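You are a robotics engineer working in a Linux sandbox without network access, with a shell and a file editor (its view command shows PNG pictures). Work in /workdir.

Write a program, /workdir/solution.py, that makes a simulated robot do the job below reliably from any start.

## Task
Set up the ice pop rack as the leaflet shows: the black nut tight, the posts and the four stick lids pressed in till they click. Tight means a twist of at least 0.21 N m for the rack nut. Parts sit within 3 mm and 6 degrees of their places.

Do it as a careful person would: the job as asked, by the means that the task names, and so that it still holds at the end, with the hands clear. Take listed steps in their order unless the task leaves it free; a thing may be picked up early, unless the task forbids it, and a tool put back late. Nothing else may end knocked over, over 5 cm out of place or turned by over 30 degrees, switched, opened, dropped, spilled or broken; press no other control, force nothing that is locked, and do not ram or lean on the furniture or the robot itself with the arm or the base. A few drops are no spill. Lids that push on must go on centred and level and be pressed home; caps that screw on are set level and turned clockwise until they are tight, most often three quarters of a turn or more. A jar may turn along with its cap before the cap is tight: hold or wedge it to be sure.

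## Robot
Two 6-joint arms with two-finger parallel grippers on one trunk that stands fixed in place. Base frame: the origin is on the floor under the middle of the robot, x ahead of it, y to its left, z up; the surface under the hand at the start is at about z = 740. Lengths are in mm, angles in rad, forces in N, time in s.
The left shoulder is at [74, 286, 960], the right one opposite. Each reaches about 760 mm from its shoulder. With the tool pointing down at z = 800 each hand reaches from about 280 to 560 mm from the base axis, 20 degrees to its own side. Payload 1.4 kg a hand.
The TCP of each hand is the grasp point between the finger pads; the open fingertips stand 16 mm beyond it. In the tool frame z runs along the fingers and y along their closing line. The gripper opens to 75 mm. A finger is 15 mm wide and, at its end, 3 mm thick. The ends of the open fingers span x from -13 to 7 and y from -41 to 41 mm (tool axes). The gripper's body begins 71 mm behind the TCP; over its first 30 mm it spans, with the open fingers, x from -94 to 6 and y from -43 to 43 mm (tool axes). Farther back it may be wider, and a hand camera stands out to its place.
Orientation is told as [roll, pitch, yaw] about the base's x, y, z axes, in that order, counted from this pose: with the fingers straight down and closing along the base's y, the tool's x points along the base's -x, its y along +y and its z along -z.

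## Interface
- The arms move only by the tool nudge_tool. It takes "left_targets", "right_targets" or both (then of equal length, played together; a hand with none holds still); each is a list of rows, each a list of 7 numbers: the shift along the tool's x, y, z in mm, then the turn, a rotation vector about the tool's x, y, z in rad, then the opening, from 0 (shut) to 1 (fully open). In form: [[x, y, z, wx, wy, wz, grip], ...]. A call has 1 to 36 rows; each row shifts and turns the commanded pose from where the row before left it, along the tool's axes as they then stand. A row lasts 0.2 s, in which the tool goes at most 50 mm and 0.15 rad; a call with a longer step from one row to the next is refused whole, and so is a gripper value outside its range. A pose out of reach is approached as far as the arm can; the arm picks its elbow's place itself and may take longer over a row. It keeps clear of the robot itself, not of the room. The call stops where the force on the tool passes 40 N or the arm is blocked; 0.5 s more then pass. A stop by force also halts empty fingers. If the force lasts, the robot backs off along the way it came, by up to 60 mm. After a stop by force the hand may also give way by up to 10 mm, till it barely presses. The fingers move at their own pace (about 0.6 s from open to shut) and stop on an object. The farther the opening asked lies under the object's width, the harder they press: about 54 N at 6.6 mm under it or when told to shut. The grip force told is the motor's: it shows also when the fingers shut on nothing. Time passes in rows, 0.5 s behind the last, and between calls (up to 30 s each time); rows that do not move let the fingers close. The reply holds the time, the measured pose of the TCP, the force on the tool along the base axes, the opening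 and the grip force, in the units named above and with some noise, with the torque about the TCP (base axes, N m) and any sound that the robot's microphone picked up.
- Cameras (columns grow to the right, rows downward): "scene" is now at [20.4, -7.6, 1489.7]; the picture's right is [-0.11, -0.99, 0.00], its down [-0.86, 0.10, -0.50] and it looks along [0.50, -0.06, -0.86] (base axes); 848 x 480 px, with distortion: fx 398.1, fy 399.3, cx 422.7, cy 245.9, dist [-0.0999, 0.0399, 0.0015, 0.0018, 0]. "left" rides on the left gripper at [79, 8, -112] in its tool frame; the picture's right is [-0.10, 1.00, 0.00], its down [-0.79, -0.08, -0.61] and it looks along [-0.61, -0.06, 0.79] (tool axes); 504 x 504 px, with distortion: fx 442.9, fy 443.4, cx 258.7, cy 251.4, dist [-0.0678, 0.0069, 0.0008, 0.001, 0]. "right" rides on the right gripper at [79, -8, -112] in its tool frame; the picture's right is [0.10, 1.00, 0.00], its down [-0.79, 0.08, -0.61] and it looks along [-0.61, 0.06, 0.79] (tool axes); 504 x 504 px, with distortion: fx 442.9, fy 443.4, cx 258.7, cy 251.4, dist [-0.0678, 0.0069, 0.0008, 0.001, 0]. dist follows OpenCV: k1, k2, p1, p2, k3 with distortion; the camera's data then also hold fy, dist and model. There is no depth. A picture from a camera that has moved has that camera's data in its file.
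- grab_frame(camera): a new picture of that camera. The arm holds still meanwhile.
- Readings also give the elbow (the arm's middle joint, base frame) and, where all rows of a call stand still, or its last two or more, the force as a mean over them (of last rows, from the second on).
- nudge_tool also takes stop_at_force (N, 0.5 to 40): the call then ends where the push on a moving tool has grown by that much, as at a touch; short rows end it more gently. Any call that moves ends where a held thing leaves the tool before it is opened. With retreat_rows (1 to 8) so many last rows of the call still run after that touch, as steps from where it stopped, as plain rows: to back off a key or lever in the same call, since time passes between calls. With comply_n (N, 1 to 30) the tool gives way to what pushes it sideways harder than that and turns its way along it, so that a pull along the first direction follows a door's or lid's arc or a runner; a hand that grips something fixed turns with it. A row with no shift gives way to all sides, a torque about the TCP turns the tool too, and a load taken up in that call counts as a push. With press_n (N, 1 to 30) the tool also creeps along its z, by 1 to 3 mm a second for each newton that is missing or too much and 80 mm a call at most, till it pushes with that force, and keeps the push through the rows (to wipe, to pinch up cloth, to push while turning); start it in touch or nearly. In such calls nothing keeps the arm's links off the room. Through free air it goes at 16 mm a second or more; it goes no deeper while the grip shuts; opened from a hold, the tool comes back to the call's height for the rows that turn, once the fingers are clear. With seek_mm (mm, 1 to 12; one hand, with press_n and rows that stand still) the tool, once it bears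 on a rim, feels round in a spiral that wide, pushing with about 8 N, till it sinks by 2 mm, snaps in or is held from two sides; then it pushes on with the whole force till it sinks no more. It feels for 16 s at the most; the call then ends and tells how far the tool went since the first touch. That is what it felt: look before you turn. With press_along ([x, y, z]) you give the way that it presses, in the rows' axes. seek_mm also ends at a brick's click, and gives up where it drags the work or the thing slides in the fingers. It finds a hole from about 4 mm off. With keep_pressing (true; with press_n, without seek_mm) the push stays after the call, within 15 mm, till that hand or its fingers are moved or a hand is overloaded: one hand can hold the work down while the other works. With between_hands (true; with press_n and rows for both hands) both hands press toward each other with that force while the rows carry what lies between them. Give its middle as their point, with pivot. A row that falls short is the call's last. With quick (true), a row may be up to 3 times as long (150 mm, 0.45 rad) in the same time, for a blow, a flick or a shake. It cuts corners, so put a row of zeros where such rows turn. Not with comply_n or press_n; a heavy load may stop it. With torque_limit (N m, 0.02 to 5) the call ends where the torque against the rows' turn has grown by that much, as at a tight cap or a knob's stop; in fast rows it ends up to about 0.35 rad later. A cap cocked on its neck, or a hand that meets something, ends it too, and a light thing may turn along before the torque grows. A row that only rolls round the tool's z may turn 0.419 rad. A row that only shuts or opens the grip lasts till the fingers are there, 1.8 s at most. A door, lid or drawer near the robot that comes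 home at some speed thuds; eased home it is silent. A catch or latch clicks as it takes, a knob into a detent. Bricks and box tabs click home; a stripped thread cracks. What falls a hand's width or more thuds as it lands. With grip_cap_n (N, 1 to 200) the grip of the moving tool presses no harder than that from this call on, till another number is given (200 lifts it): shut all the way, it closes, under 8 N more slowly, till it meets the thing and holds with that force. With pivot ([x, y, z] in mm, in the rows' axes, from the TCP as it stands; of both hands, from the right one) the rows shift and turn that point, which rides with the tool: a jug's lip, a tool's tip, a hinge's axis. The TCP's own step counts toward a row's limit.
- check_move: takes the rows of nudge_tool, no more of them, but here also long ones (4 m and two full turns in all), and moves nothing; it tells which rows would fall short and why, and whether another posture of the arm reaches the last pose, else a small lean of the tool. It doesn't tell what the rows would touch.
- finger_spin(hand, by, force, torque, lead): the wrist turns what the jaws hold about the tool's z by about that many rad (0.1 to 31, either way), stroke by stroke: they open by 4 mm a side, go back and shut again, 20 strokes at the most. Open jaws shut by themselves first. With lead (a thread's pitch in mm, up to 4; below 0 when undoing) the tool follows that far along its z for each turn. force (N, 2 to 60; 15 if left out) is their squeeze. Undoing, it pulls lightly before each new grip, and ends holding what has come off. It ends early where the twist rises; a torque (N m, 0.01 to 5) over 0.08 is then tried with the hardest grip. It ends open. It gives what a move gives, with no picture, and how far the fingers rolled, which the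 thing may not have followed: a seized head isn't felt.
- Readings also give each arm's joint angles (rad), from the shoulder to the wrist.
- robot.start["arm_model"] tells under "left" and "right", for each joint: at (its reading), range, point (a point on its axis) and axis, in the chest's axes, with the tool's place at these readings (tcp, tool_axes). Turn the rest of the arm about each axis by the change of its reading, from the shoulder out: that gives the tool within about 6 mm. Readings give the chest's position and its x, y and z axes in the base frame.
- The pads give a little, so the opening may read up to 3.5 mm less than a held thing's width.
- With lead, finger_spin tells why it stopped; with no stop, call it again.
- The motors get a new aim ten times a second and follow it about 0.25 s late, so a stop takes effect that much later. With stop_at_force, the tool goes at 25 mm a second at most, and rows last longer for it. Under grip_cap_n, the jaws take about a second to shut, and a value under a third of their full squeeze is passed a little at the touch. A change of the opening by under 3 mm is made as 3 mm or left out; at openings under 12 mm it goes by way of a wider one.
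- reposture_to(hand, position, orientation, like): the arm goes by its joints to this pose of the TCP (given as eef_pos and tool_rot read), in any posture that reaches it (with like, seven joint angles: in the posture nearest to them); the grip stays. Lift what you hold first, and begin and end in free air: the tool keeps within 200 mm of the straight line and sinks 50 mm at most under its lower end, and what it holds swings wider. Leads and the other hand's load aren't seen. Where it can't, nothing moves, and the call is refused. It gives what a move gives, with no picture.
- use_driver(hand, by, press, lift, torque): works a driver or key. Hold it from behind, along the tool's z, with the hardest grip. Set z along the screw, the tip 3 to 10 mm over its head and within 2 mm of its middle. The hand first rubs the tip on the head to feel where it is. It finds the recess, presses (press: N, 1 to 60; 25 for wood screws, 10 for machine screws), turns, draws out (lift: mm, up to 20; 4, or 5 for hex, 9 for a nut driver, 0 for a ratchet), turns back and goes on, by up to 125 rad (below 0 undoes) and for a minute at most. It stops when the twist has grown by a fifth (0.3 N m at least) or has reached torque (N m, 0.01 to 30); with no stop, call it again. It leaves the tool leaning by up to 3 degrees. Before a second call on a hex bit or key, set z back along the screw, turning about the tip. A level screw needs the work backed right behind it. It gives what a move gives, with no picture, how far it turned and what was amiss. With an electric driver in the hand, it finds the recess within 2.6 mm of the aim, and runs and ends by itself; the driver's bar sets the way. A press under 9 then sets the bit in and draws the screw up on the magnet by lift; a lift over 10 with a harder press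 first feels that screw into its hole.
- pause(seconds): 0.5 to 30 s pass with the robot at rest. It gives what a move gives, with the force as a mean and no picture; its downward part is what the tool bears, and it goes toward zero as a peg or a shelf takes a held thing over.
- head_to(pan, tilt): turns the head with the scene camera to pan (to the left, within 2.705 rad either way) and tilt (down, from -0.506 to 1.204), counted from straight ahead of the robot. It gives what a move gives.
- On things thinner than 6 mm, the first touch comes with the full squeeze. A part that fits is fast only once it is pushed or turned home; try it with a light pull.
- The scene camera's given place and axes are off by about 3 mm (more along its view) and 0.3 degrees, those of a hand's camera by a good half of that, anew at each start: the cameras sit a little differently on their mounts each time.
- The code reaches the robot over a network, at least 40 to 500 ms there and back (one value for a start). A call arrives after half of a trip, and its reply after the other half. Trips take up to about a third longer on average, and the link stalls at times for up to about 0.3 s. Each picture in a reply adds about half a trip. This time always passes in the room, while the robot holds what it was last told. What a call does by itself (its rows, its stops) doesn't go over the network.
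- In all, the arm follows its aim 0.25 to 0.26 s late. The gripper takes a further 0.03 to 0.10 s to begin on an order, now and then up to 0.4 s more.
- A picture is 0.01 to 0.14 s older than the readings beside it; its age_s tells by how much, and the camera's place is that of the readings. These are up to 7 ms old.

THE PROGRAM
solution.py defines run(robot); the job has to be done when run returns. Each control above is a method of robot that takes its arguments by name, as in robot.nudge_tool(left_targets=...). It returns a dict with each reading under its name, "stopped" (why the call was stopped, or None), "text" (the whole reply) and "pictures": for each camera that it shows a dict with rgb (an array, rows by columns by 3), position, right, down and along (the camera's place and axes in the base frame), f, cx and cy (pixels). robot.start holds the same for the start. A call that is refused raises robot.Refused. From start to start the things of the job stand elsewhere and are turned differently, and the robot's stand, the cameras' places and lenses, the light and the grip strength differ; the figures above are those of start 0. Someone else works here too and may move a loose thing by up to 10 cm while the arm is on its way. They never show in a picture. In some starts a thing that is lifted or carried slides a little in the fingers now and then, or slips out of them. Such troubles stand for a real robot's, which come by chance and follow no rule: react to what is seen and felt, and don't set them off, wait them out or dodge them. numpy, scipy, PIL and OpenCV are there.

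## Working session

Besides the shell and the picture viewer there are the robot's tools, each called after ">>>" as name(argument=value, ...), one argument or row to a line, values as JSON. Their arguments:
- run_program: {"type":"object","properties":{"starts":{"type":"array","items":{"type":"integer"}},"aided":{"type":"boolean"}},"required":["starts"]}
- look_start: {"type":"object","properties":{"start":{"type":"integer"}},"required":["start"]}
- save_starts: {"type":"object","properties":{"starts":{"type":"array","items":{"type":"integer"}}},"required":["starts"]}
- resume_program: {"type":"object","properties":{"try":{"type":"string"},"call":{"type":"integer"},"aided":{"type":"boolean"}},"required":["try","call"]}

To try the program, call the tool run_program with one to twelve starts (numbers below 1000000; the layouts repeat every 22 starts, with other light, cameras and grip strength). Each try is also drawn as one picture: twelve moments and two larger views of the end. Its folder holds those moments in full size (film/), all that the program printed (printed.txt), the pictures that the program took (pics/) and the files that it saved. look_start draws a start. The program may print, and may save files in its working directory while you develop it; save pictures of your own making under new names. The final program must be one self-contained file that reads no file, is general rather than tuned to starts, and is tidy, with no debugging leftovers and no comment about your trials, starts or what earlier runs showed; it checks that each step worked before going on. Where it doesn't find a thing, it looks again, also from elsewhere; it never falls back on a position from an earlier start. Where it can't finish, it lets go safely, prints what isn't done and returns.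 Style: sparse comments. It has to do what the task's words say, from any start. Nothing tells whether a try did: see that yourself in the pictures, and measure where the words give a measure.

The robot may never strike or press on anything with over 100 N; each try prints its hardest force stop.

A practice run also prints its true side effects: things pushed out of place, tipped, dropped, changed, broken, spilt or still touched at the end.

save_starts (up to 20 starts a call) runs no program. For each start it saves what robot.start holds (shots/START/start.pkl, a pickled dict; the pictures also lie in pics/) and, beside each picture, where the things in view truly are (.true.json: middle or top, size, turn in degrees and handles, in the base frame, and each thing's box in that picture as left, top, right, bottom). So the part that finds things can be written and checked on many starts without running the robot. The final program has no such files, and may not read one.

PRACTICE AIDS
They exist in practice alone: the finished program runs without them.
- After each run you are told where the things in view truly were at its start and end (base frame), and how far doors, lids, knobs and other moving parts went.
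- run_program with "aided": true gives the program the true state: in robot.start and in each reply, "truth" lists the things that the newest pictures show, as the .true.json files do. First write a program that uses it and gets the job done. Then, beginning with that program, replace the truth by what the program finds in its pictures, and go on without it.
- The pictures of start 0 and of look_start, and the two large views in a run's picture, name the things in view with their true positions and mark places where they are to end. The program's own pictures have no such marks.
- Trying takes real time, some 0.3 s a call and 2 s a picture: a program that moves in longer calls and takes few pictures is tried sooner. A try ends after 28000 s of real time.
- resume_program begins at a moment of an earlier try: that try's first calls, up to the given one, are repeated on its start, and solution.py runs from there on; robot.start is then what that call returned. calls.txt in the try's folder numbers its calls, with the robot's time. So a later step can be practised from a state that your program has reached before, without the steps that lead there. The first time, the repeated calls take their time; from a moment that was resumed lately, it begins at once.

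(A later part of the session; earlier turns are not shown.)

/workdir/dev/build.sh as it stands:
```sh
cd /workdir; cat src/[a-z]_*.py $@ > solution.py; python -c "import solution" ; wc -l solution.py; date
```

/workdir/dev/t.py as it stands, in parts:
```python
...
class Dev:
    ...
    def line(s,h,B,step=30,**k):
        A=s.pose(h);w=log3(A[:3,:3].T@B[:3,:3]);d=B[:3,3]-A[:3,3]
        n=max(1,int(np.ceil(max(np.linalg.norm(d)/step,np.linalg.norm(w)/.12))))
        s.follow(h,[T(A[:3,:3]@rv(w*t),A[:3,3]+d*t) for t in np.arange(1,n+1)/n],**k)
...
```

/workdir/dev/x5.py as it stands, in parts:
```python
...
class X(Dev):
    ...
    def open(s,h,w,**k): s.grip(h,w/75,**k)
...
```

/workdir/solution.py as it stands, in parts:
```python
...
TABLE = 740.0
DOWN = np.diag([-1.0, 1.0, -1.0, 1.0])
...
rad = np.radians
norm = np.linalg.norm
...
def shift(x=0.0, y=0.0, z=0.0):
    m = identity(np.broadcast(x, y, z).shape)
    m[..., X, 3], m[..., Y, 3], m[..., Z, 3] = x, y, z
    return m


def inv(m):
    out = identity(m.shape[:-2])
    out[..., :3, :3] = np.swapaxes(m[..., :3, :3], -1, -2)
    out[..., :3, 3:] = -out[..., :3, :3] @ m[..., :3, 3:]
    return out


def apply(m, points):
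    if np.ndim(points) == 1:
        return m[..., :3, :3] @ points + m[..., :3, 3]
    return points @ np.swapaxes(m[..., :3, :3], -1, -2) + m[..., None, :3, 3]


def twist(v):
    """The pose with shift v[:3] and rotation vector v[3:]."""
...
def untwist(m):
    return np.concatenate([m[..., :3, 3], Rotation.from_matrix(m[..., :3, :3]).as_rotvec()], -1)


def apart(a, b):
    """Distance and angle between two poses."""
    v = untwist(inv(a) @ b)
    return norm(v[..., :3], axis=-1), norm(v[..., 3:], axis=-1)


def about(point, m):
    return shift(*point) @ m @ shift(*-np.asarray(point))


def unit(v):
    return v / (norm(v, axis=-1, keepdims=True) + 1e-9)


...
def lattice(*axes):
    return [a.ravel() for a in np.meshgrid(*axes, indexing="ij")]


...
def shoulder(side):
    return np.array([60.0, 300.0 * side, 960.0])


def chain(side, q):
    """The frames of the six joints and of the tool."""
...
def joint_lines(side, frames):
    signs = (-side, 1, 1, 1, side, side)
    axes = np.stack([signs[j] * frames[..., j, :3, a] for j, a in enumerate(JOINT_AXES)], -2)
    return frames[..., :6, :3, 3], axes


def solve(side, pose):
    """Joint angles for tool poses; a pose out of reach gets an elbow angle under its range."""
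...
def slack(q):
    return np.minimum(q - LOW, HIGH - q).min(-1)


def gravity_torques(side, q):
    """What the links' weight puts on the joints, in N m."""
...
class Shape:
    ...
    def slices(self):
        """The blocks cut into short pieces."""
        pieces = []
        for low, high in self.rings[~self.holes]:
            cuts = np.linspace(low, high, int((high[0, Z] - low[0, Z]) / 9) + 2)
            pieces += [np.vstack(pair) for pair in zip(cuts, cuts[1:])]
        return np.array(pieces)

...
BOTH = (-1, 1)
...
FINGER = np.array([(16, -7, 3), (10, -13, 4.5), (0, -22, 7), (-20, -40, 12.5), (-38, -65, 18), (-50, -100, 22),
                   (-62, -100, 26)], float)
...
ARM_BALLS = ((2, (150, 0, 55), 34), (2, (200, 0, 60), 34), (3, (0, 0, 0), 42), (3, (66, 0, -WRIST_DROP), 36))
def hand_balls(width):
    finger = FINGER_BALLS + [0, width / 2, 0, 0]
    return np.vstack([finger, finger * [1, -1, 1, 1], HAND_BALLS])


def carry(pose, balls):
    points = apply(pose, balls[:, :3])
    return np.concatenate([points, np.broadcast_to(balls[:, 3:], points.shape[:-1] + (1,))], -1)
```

View /workdir/dev/a.png

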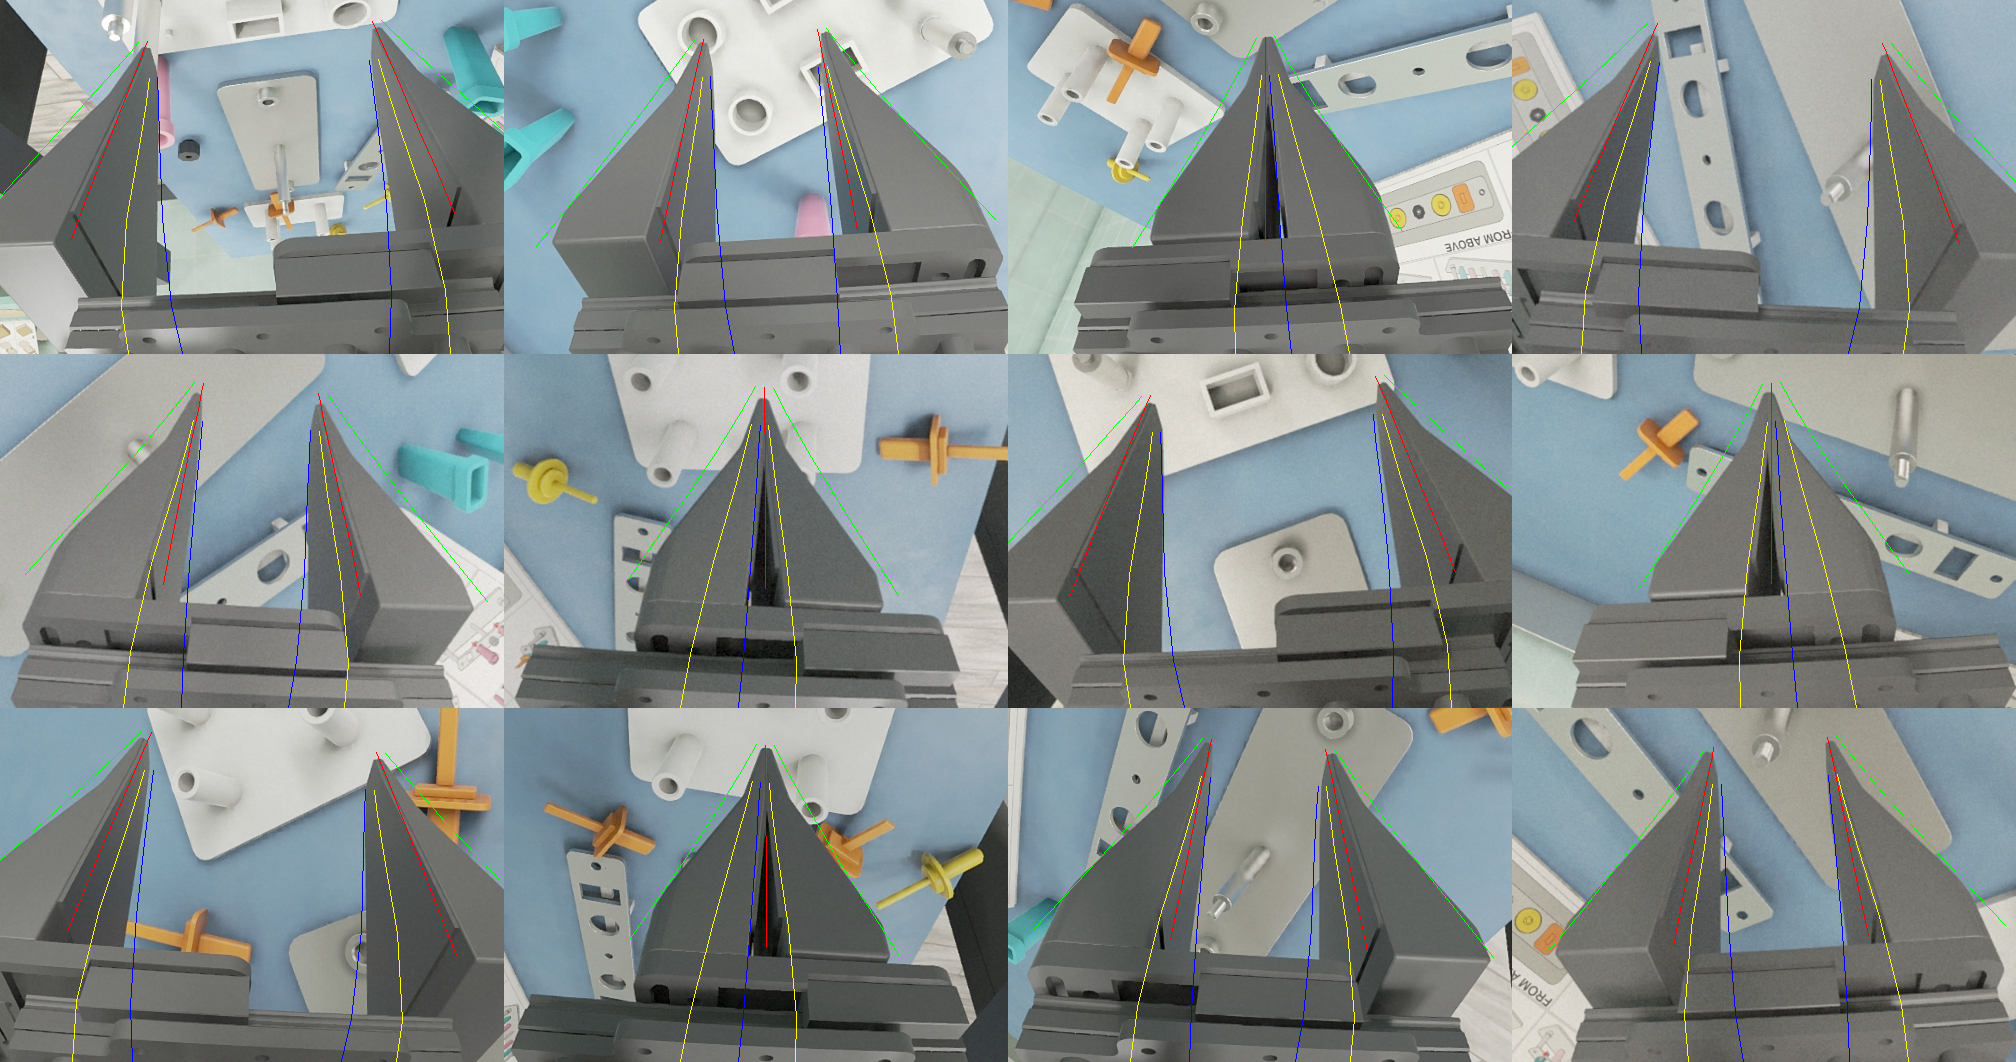

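```bash
cd /workdir; cat > src/c_arm.py <<'EOF'
# ---------------------------------------------------------------- arms

OPEN = 75.0
PARKED = np.array([-0.9, -0.1, 1.9, 1.2, np.pi / 2, 0.0])

# How an arm truly differs from its readings: its mount, joint zeros, sag under weight, the camera's
# mount, and a remainder that holds only near the posture of the last picture.
MOUNT, ZEROS, SAG, LENS, LOCAL = slice(0, 6), slice(6, 12), slice(12, 16), slice(16, 22), slice(22, 28)
ERROR_MEAN = np.r_[0, 0, 0, 0, -0.012, 0, np.zeros(6), 0.0007, 0.002, 0.009, 0.016, 0, 0, -1, np.zeros(9)]
ERROR_SPREAD = np.r_[11, 8, 8, rad([0.4, 0.5, 0.4]), rad([0.7, 0.7, 0.7, 3.2, 3.2, 3.2]), 0.0005, 0.002, 0.005, 0.008,
                     1.2, 1.2, 1.2, rad([0.2] * 3), 0.7, 0.7, 0.7, rad([0.16] * 3)]
JOINT_GIVE = rad([0.13, 0.13, 0.13, 3.5, 3.5, 3.5])  # per N m


def camera_pose(picture):
    u, _, v = np.linalg.svd(np.c_[picture["right"], picture["down"], picture["along"]])
    pose = shift(*picture["position"])
    pose[:3, :3] = u @ v
    return pose


def straight(a, b):
    """Closely spaced poses from a to b."""
    v = untwist(inv(a) @ b)
    return a @ twist(np.linspace(0, 1, int(max(norm(v[:3]) / 2, norm(v[3:]) / 0.006)) + 25)[:, None] * v)


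def between(a, b, step):
    return np.linspace(a, b, int(np.abs(b - a).max() / step) + 2)


class Arm:
    def __init__(self, robot, name):
        self.robot, self.name, self.side = robot, name, 1 if name == "left" else -1
        self.heard = ""
        self.read(robot.start)
        self.aim, self.opening = self.pose, OPEN
        self.lens = robot.start["pictures"][name]
        self.lens_mount = inv(self.pose) @ camera_pose(self.lens)
        self.error, self.anchor = ERROR_MEAN.copy(), self.q

    def read(self, reply):
        self.pose = shift(*reply[self.name + "_eef_pos"])
        self.pose[:3, :3] = Rotation.from_euler("xyz", reply[self.name + "_tool_rot"]).as_matrix() @ DOWN[:3, :3]
        self.q = solve(self.side, self.pose)
        self.force = np.array(reply[self.name + "_ft_force"], float)
        self.torque = np.array(reply[self.name + "_torque"], float)
        self.width = reply[self.name + "_grip_width"]
        self.stopped = reply.get("stopped") or ""
        self.heard += " ".join(line for line in reply.get("text", "").split("\n") if line.startswith("heard"))

    def mount(self):
        return about(shoulder(self.side), twist(self.error[MOUNT]))

    def sag(self, q):
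        return np.r_[0, self.error[SAG], 0] * gravity_torques(self.side, q)

    def frames(self, q):
        return self.mount() @ chain(self.side, q + self.error[ZEROS])

    def nearness(self, q):
        return np.exp(-norm(q - self.anchor) / 0.8)

    def local(self, q):
        return self.lens_mount @ twist(self.nearness(q) * self.error[LOCAL]) @ inv(self.lens_mount)

    def tool(self, q=None):
        """The true pose of the tool at the joint readings q."""
        q = self.q if q is None else q
        return self.frames(q + self.sag(q))[6] @ self.local(q)

    def eye(self):
        """The camera's pose in the tool's frame."""
        return self.lens_mount @ twist(self.error[LENS])

    def rough_joints(self, tools):
        return solve(self.side, inv(self.mount()) @ tools) - self.error[ZEROS]

    def joints(self, tool):
        """The joint readings at which the tool truly has this pose."""
        q = self.rough_joints(tool)
        for _ in range(2):
            q = self.rough_joints(tool @ inv(self.local(q))) - self.sag(q)
        return q

    def balls(self, q, hand):
        """Balls round the forearm and wrist, and those of hand (given in the tool's frame)."""
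        frames = self.frames(q)
        parts = [carry(frames[..., k, :, :], np.array([[*at, r]])) for k, at, r in ARM_BALLS]
        return np.concatenate(parts + [carry(frames[..., 6, :, :], hand)], -2)

    def play(self, poses, **options):
        """Commands these read poses, one to a row. False if the move was stopped."""
        for first in range(0, len(poses), 36):
            goals = np.array(poses[first:first + 36])
            steps = untwist(inv(np.array([self.aim, *goals[:-1]])) @ goals)
            rows = [[*step, self.opening / OPEN] for step in steps.tolist()]
            self.read(self.robot.nudge_tool(**{self.name + "_targets": rows}, **options))
            self.aim = self.pose if self.stopped else goals[-1]
            if self.stopped:
                return False
        return True

    def follow(self, poses, step, **options):
        """Goes along closely spaced read poses, by at most step mm a row, and eases in and out."""
        distance, angle = apart(poses[:-1], poses[1:])
        effort = np.r_[0, np.cumsum(np.maximum(distance, angle * 330))] / step
        if effort[-1] < 0.5:
            return self.play(poses[-1:], **options)
        shares = np.cumsum([0.5] + [1] * int(np.ceil(max(effort[-1] - 1.4, 0))) + [0.6, 0.3])
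        marks = np.searchsorted(effort, effort[-1] * shares / shares[-1] - 1e-9)
        return self.play(poses[np.minimum(marks, len(poses) - 1)], **options)

    def travel(self, route):
        self.aim = self.pose
        legs = [between(a, b, 0.004) for a, b in zip([self.q, *route], route)]
        return self.follow(chain(self.side, np.vstack(legs))[:, 6], 42)

    def reading_for(self, tool):
        return chain(self.side, self.joints(tool))[6]

    def slide(self, tool, step=20, **options):
        """Leads the command straight to a true pose, whatever holds the tool back."""
        return self.follow(straight(self.aim, self.reading_for(tool)), step, **options)

    def reach(self, tool, step=20, within=None):
        """Goes straight to a true pose in free air, and corrects until it is that close."""
        for _ in range(4 if within else 1):
            self.aim = self.pose
            if not self.slide(tool, step):
                return False
            distance, angle = apart(self.tool(), tool)
            if within and distance + 90 * angle < within:
                break
        return distance < 8

    def grip(self, opening, **options):
        self.opening = float(np.clip(opening, 0, OPEN))
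        self.play([self.aim], **options)

    def yielding(self, q, force):
        """How far the joints give when the tool pushes with this force."""
        frames = chain(self.side, q)
        points, axes = joint_lines(self.side, frames)
        return JOINT_GIVE * (np.cross(frames[..., 6:, :3, 3] - points, force) * axes).sum(-1) / 1000


EOF
cat > src/d_space.py <<'EOF'
# ---------------------------------------------------------------- free space

CELL = 2.5
CORNER = np.array([-120.0, -880.0])
GRID = (440, 704)
CELLS = np.stack(np.meshgrid(*[np.arange(n) * CELL + c for n, c in zip(GRID, CORNER)], indexing="ij"), -1)
GROWTH = [cv2.getStructuringElement(shape, (3, 3)) for shape in (cv2.MORPH_RECT, cv2.MORPH_CROSS)]


def cell_of(points):
    index = ((points[..., :2] - CORNER) / CELL + 0.5).astype(np.int32)
    return np.clip(index[..., 0], 0, GRID[0] - 1), np.clip(index[..., 1], 0, GRID[1] - 1)


def robot_heights():
    x, y = CELLS[..., X], CELLS[..., Y]
    heights = np.full(GRID, TABLE, np.float32)
    heights[(x < 160) & (np.abs(y) < 445)] = 858
    heights[np.hypot(x - 60, np.abs(y) - 300) < 55] = 1010
    heights[np.hypot(x + 30, y) < 70] = 1600
    return heights


def stamp(heights, shape, pose):
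    """Raises the height map to the top of a shape."""
    pieces = apply(pose, shape.slices.reshape(-1, 3)).reshape(shape.slices.shape)
    layer = np.zeros(GRID, np.float32)
    for piece in pieces[np.argsort(pieces[..., Z].max(1))]:
        hull = cv2.convexHull(np.int32((piece[:, 1::-1] - CORNER[::-1]) / CELL * 16))
        cv2.fillConvexPoly(layer, hull, float(piece[:, Z].max()), shift=4)
    return np.maximum(heights, layer)


class Space:
    """A height map of the obstacles, grown sideways in steps of one cell."""

    def __init__(self, heights):
        levels = [np.int16(np.round(heights * 10))]
        for k in range(26):
            levels.append(cv2.dilate(levels[-1], GROWTH[k % 2]))
        self.levels = np.array(levels)

    def gap(self, balls, margin):
        """The least height of the balls over whatever lies within margin of them."""
        level = np.minimum((balls[..., 3] + margin) / CELL + 0.3, len(self.levels) - 1).astype(np.int32)
        return (balls[..., Z] - balls[..., 3] - self.levels[(level, *cell_of(balls))] / 10).min(-1)

    def in_sight(self, points, eyes):
        rise = np.array([12.0, 25, 40, 60, 80, 105, 130])[:, None]
        rays = (eyes - points)[..., None, :]
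        steps = points[..., None, :] + rays * rise / np.maximum(rays[..., Z:], 150)
        return (steps[..., Z] * 10 > self.levels[0][cell_of(steps)]).all(-1)

    def route(self, arm, goal, hand, rng):
        """Postures that lead the arm to goal, clear of the obstacles; None if there are none."""
        ends = np.array([arm.q, goal])
        nodes = list(ends)
        for q in ends:
            tool = arm.frames(q)[6]
            inward = unit((shoulder(arm.side) - tool[:3, 3]) * [1, 1, 0])
            high = np.array([q[0], 0.1, 1.45, 0.9, np.pi / 2, q[5]])
            nodes += [q + share * (high - q) for share in (0.25, 0.5, 1)]
            nodes += [arm.rough_joints(shift(*inward * pull + [0, 0, up]) @ tool)
                      for up, pull in ((35, 0), (80, 0), (80, 50), (140, 30))]
        for margin, extra in ((14, 0), (14, 14), (7, 14)):
            nodes += [ends[rng.integers(2)] + rng.normal(0, 0.3, 6) for _ in range(extra)]
            usable = nodes[:2] + [q for q in nodes[2:] if slack(q) > 0.05 and self.gap(arm.balls(q, hand), margin) > margin]
            route = self.cheapest(arm, usable, hand, margin)
            if route:
                return route
        return None

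    def cheapest(self, arm, nodes, hand, margin):
        ends = arm.balls(np.array(nodes[:2]), hand)
        tight = np.minimum(self.gap(ends[:, :, None], 0), 0) - 0.5

        def free(a, b):
            balls = arm.balls(between(a, b, 0.025), hand)
            moved_by = norm(balls[:, None, :, :3] - ends[..., :3], axis=-1)
            needed = np.minimum((0.25 * moved_by - 2).min(1), margin)
            least = (0.25 * moved_by - 2 + tight).min(1)
            return (self.gap(balls[:, :, None], np.maximum(needed, 0)[..., None]) > np.minimum(least, margin)).all()

        def cost(a, b):
            return norm((nodes[a] - nodes[b]) * [1.5, 1.2, 1, 0.8, 0.8, 0.6]) + 0.15

        queue, settled = [(0.0, 0.0, (0,))], set()
        while queue:
            _, spent, path = heapq.heappop(queue)
            at = path[-1]
            if at in settled or (len(path) > 1 and not free(nodes[path[-2]], nodes[at])):
                continue
            if at == 1:
                return [nodes[k] for k in path[1:]]
            settled.add(at)
            for k in set(range(len(nodes))) - settled:
                total = spent + cost(at, k)
                heapq.heappush(queue, (total + (cost(k, 1) if k != 1 else 0), total, path + (k,)))
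        return None


EOF
cat > dev/x_look.py <<'EOF'
def project(lens, points):
    k1, k2, p1, p2 = lens["dist"][:4]
    depth = np.maximum(points[..., Z], 1)
    x, y = np.clip(points[..., X] / depth, -1.5, 1.5), np.clip(points[..., Y] / depth, -1.5, 1.5)
    r = x * x + y * y
    gain = 1 + r * (k1 + k2 * r)
    return np.stack([lens["f"] * (x * gain + 2 * p1 * x * y + p2 * (r + 2 * x * x)) + lens["cx"],
                     lens["fy"] * (y * gain + p1 * (r + 2 * y * y) + 2 * p2 * x * y) + lens["cy"]], -1)
def clear_pixels(arm, width, border):
    mask = np.ones(arm.lens["rgb"].shape[:2], np.uint8)
    for s in BOTH:
        corners = np.array([(x, s * (width / 2 + y), z) for z, back, t in FINGER for x in (8, back) for y in (0, t)])
        hull = cv2.convexHull(np.int32(project(arm.lens, apply(inv(arm.eye()), corners))))
        cv2.fillConvexPoly(mask, hull, 0)
    mask[378:] = 0
    return cv2.erode(mask, np.ones((2 * border + 1,) * 2), borderValue=0)
def lookup(image, uv):
    h, w = image.shape[:2]
    return image[np.clip(uv[..., 1] + 0.5, 0, h - 1).astype(int), np.clip(uv[..., 0] + 0.5, 0, w - 1).astype(int)]
def vantages(arm, space, rng, count=5000):
    q = rng.uniform([-0.9, -0.5, 0.6, -0.6, 0.5, -1.9], [1.1, 1.1, 2.5, 1.45, 2.64, 1.9], (count, 6))
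    eyes = arm.frames(q)[:, 6] @ arm.eye()
    keep = (eyes[:, Z, :3] @ [0, -0.15, 1] < -0.65) & (eyes[:, Z, 3] > 900)
    q, eyes = q[keep], eyes[keep]
    keep = space.gap(arm.balls(q, hand_balls(OPEN)), 25) > 25
    return q[keep], eyes[keep]
def sight(arm, eyes, points, space, border=22):
    local = apply(inv(eyes), points)
    seen = lookup(clear_pixels(arm, OPEN, border), project(arm.lens, local)) > 0
    e, p = np.nonzero(seen)
    seen[e, p] = space.in_sight(points[p], eyes[e, :3, 3])
    distance = norm(local, axis=-1)
    steepness = (eyes[:, None, Z, 3] - points[:, Z]) / distance
    return seen * np.minimum(330 / distance, 1) * np.clip(2.5 * steepness - 1, 0, 1)
def survey_plan(arms, rng, n):
    heights = np.maximum(robot_heights(), 880 * (CELLS[..., X] > 170)); heights[CELLS[..., X] > 600] = 1030
    blind, bare = Space(heights), Space(robot_heights())
    x, y = lattice(np.arange(200, 760, 40.), np.arange(-660, 640, 40.))
    points = np.c_[x, y, np.full(len(x), TABLE + 10)]
    points = points[np.hypot(x - 60, np.abs(y) - 300) < 690]
    middle = (np.abs(points[:, X] - 440) < 130) & (np.abs(points[:, Y] + 50) < 230)
    pool = []
    for arm in arms:
        q, eyes = vantages(arm, blind, rng); pool.append((q, sight(arm, eyes, points, bare)))
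    need = np.ones(len(points)); chosen = [[], []]
    for k in range(n):
        gains = [(s @ (need * middle if k < 2 else need)) * (k > 1 or k == a) for a, (q, s) in enumerate(pool)]
        a = int(np.argmax([g.max() for g in gains])); i = gains[a].argmax()
        chosen[a].append(pool[a][0][i]); need *= 1 - np.minimum(pool[a][1][i] * 1.2, .85)
        print(k, a, len(pool[a][0]), pool[a][0][i].round(2), round(gains[a][i], 1), need.mean().round(2), (need > .9).sum())
    for c in chosen:
        for k in range(1, len(c)):
            c[k:] = sorted(c[k:], key=lambda q: norm(q - c[k - 1]))
    return chosen, blind
def run(robot):
    import pickle, time
    t0 = time.time(); rng = np.random.default_rng(0); arms = [Arm(robot, n) for n in ("left", "right")]; log = []
    chosen, blind = survey_plan(arms, rng, 12)
    print('cpu', time.process_time())
    arms[1].travel([PARKED])
    for arm, qs in zip(arms, chosen):
        for q in qs + [PARKED]:
            if q is PARKED and arm is arms[1]: break
            route = blind.route(arm, q, hand_balls(OPEN), rng); ok = arm.travel(route)
            print(arm.name, len(route), ok, arm.stopped, np.degrees(arm.q - q).round(2), arm.force)
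            if q is PARKED: continue
            r = robot.grab_frame(camera=arm.name); pic = dict(r["pictures"][arm.name]); pic['rgb'] = cv2.imencode('.png', pic['rgb'])[1]
            log.append(dict(hand=arm.name, pic=pic, q=arm.q, width=arm.width, truth=r.get('truth')))
    st = {k: v for k, v in robot.start.items() if k != 'pictures'}; st['pictures'] = {n: {**robot.start['pictures'][n], 'rgb': cv2.imencode('.png', robot.start['pictures'][n]['rgb'])[1]} for n in ('left', 'right')}
    pickle.dump((st, log), open('survey.pkl', 'wb')); print('wall', t0, time.time() - t0)
EOF
sh dev/build.sh dev/x_look.py; cd dev; python - <<'EOF'
import sys,pickle,time;sys.path.insert(0,'..')
from solution import *
class R: pass
for s in range(20):
    r=R();r.start=pickle.load(open(f'../shots/{s}/start.pkl','rb'));arms=[Arm(r,n) for n in ('left','right')]
    print(s,[(a.pose[:3,3].round().tolist()) for a in arms],end=' ')
    if s==0: t=time.time();chosen,blind=survey_plan(arms,np.random.default_rng(0),12);print(time.time()-t)
    rng=np.random.default_rng(0);t=time.time()
    print([len(blind.route(a,q,hand_balls(75),rng) or []) for a,q in ((arms[0],chosen[0][0]),(arms[1],PARKED))],round(time.time()-t,2))
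for a,c in zip(arms,chosen):
    a.q=PARKED
    for q in c: print(len(blind.route(a,q,hand_balls(75),rng) or []),(a.tool(q)@a.eye())[:3,3].round(),(a.tool(q)@a.eye())[:3,2].round(2));a.q=q
EOF
```

```text
667 solution.py
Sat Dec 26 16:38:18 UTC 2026
0 [[272.0, 37.0, 957.0], [291.0, -164.0, 980.0]] 0 0 289 [ 0.92  0.32  1.26  1.36  2.07 -0.77] 33.9 0.88 372
1 1 257 [ 0.46 -0.2   2.15  0.91  1.66 -1.13] 18.0 0.83 351
2 0 289 [0.21 0.18 1.47 1.37 1.67 1.83] 49.0 0.7 268
3 1 257 [ 0.14 -0.48  2.02  1.24  2.23 -1.89] 48.9 0.57 188
4 1 257 [ 0.7   0.79  1.17  1.36  2.59 -1.83] 30.5 0.49 145
5 1 257 [ 0.98 -0.33  1.61  1.42  1.75 -0.99] 30.4 0.41 69
6 0 289 [-0.5   0.11  1.49  1.18  1.64 -1.46] 26.5 0.34 53
7 0 289 [1.03 0.39 1.01 1.22 1.2  1.08] 19.3 0.29 27
8 0 289 [-0.19  0.2   1.77  1.31  2.13 -1.55] 16.9 0.25 19
9 0 289 [0.37 0.34 1.19 1.33 1.3  1.18] 14.5 0.21 10
10 1 257 [1.04 0.53 1.05 1.34 1.27 1.21] 12.1 0.18 8
11 1 257 [-0.31 -0.46  1.82  1.4   1.89 -1.22] 11.4 0.15 8
0.14732694625854492
[1, 1] 0.01
1 [[307.0, 132.0, 957.0], [325.0, -79.0, 957.0]] [1, 1] 0.01
2 [[306.0, 132.0, 957.0], [309.0, -126.0, 957.0]] [1, 1] 0.01
3 [[352.0, 181.0, 957.0], [264.0, -72.0, 995.0]] [1, 1] 0.01
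4 [[357.0, 170.0, 957.0], [312.0, -121.0, 957.0]] [1, 1] 0.01
5 [[242.0, 482.0, 978.0], [260.0, -83.0, 1014.0]] [1, 1] 0.01
6 [[350.0, 181.0, 957.0], [314.0, -115.0, 957.0]] [1, 1] 0.01
7 [[317.0, 108.0, 957.0], [306.0, -135.0, 1012.0]] [1, 1] 0.01
8 [[295.0, 156.0, 996.0], [316.0, -105.0, 958.0]] [1, 1] 0.01
9 [[269.0, 52.0, 1002.0], [282.0, -179.0, 1013.0]] [1, 1] 0.01
10 [[338.0, 386.0, 957.0], [310.0, -370.0, 955.0]] [1, 1] 0.01
11 [[347.0, 189.0, 957.0], [274.0, -440.0, 956.0]] [1, 1] 0.01
12 [[320.0, 97.0, 957.0], [354.0, -173.0, 957.0]] [1, 1] 0.01
13 [[268.0, 54.0, 957.0], [286.0, -172.0, 1017.0]] [1, 1] 0.01
14 [[260.0, 85.0, 1008.0], [305.0, -137.0, 957.0]] [1, 1] 0.01
15 [[250.0, 470.0, 1015.0], [318.0, -101.0, 957.0]] [1, 1] 0.01
16 [[283.0, 177.0, 1025.0], [325.0, -81.0, 957.0]] [1, 1] 0.01
17 [[304.0, 355.0, 957.0], [312.0, -357.0, 955.0]] [1, 1] 0.01
18 [[272.0, 32.0, 957.0], [299.0, -258.0, 990.0]] [1, 1] 0.01
19 [[298.0, 151.0, 1024.0], [322.0, -530.0, 957.0]] [1, 1] 0.01
1 [ 313.  138. 1177.] [ 0.32 -0.47 -0.82]
1 [ 347.  490. 1124.] [-0.16 -0.14 -0.98]
1 [ 289.  569. 1160.] [ 0.52 -0.35 -0.78]
1 [ 318.   71. 1173.] [ 0.6   0.11 -0.79]
1 [ 130.  -51. 1195.] [ 0.55 -0.53 -0.65]
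1 [ 383.  114. 1125.] [ 0.13  0.67 -0.73]
1 [ 294. -315. 1059.] [ 0.16  0.63 -0.76]
1 [ 231. -245. 1213.] [ 0.03  0.73 -0.68]
1 [ 142. -463. 1211.] [ 0.56  0.15 -0.81]
1 [ 274. -393. 1233.] [ 0.11 -0.03 -0.99]
1 [ 505.  -62. 1098.] [-0.05 -0.52 -0.85]
1 [ 138.   81. 1141.] [ 0.49  0.24 -0.84]
```

```bash
cd /workdir && ls -la . src dev runs && wc -l src/*.py dev/x_look.py
```

```text
.:
total 72
drwxr-xr-x  8 agent agent  4096 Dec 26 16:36 .
drwxr-xr-x 22 root  root   4096 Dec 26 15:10 ..
drwxr-xr-x  2 agent agent  4096 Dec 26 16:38 dev
drwxr-xr-x  2 agent agent  4096 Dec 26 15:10 pics
drwxr-xr-x 12 agent agent  4096 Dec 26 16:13 runs
drwxr-xr-x 22 agent agent  4096 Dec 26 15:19 shots
-rw-r--r--  1 agent agent 28775 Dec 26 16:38 solution.py
drwxr-xr-x  2 agent agent  4096 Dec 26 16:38 src
drwxr-xr-x  3 agent agent  4096 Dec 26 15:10 start0

dev:
total 301080
drwxr-xr-x 2 agent agent     4096 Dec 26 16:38 .
drwxr-xr-x 8 agent agent     4096 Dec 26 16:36 ..
-rw-r--r-- 1 agent agent 44927108 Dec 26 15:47 C006_start0.pkl
-rw-r--r-- 1 agent agent 44929103 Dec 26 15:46 C006_start1.pkl
-rw-r--r-- 1 agent agent 97617434 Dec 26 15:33 L0.pkl
-rw-r--r-- 1 agent agent 97622138 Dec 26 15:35 L1.pkl
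-rw-r--r-- 1 agent agent  3098756 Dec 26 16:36 a.png
-rw-r--r-- 1 agent agent  2995575 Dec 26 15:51 a0.png
-rw-r--r-- 1 agent agent  2713702 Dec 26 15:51 a1.png
-rw-r--r-- 1 agent agent  1892341 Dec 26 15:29 a2.png
-rw-r--r-- 1 agent agent      670 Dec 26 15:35 armfit.py
-rw-r--r-- 1 agent agent     2558 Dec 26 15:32 ba.py
-rw-r--r-- 1 agent agent     2993 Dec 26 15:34 ba2.py
-rw-r--r-- 1 agent agent      104 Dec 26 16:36 build.sh
-rw-r--r-- 1 agent agent     1544 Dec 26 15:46 cal2.py
-rw-r--r-- 1 agent agent     1156 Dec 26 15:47 cal3.py
-rw-r--r-- 1 agent agent     2810 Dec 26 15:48 cal4.py
-rw-r--r-- 1 agent agent      569 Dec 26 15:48 cal5.py
-rw-r--r-- 1 agent agent   229245 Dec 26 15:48 caldata.pkl
-rw-r--r-- 1 agent agent     1098 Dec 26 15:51 calfix.py
-rw-r--r-- 1 agent agent     1375 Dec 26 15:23 exp1.py
-rw-r--r-- 1 agent agent     2048 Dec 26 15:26 exp2.py
-rw-r--r-- 1 agent agent     1288 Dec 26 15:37 exp3.py
-rw-r--r-- 1 agent agent     1276 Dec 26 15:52 exp4.py
-rw-r--r-- 1 agent agent     1697 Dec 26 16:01 exp5.py
-rw-r--r-- 1 agent agent     4826 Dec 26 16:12 exp6.py
-rw-r--r-- 1 agent agent     1176 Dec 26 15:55 g1.py
-rw-r--r-- 1 agent agent     1818 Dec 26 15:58 g2.py
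-rw-r--r-- 1 agent agent     2917 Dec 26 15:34 geo.py
-rw-r--r-- 1 agent agent     2433 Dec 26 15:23 kin.py
-rw-r--r-- 1 agent agent     1110 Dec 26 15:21 kin0.py
-rw-r--r-- 1 agent agent  2336876 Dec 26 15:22 m0.png
-rw-r--r-- 1 agent agent  2414221 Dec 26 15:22 m12.png
-rw-r--r-- 1 agent agent  2341638 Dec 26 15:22 m16.png
-rw-r--r-- 1 agent agent  2478910 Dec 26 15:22 m4.png
-rw-r--r-- 1 agent agent  2530328 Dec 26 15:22 m8.png
-rw-r--r-- 1 agent agent      113 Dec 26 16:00 mk.sh
-rw-r--r-- 1 agent agent      486 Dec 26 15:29 mont.py
-rw-r--r-- 1 agent agent     5098 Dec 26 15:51 mot0.py
-rw-r--r-- 1 agent agent      311 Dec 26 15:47 o0.txt
-rw-r--r-- 1 agent agent      311 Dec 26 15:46 o1.txt
-rw-r--r-- 1 agent agent     6723 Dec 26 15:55 t.py
-rw-r--r-- 1 agent agent      244 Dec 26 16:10 truth.py
-rw-r--r-- 1 agent agent     4665 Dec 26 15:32 vis0.py
-rw-r--r-- 1 agent agent     2926 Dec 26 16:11 x5.py
-rw-r--r-- 1 agent agent     4293 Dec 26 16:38 x_look.py

runs:
total 48
drwxr-xr-x 12 agent agent 4096 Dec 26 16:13 .
drwxr-xr-x  8 agent agent 4096 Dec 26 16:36 ..
drwxr-xr-x  3 agent agent 4096 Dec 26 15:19 002_start1
drwxr-xr-x  4 agent agent 4096 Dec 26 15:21 003_start0
drwxr-xr-x  4 agent agent 4096 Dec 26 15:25 004_start0
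drwxr-xr-x  4 agent agent 4096 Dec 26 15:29 005_start0
drwxr-xr-x  4 agent agent 4096 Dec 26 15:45 006_start0
drwxr-xr-x  4 agent agent 4096 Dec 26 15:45 006_start1
drwxr-xr-x  4 agent agent 4096 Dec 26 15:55 007_start0
drwxr-xr-x  4 agent agent 4096 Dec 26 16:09 008_start0
drwxr-xr-x  4 agent agent 4096 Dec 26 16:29 009_start0
drwxr-xr-x  4 agent agent 4096 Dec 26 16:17 009_start1

src:
total 40
drwxr-xr-x 2 agent agent 4096 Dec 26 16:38 .
drwxr-xr-x 8 agent agent 4096 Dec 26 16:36 ..
-rw-r--r-- 1 agent agent 5424 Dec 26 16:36 a_geometry.py
-rw-r--r-- 1 agent agent 8035 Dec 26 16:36 b_shapes.py
-rw-r--r-- 1 agent agent 6465 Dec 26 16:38 c_arm.py
-rw-r--r-- 1 agent agent 4558 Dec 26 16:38 d_space.py
  177 src/a_geometry.py
  172 src/b_shapes.py
  147 src/c_arm.py
  101 src/d_space.py
   70 dev/x_look.py
  667 total
```

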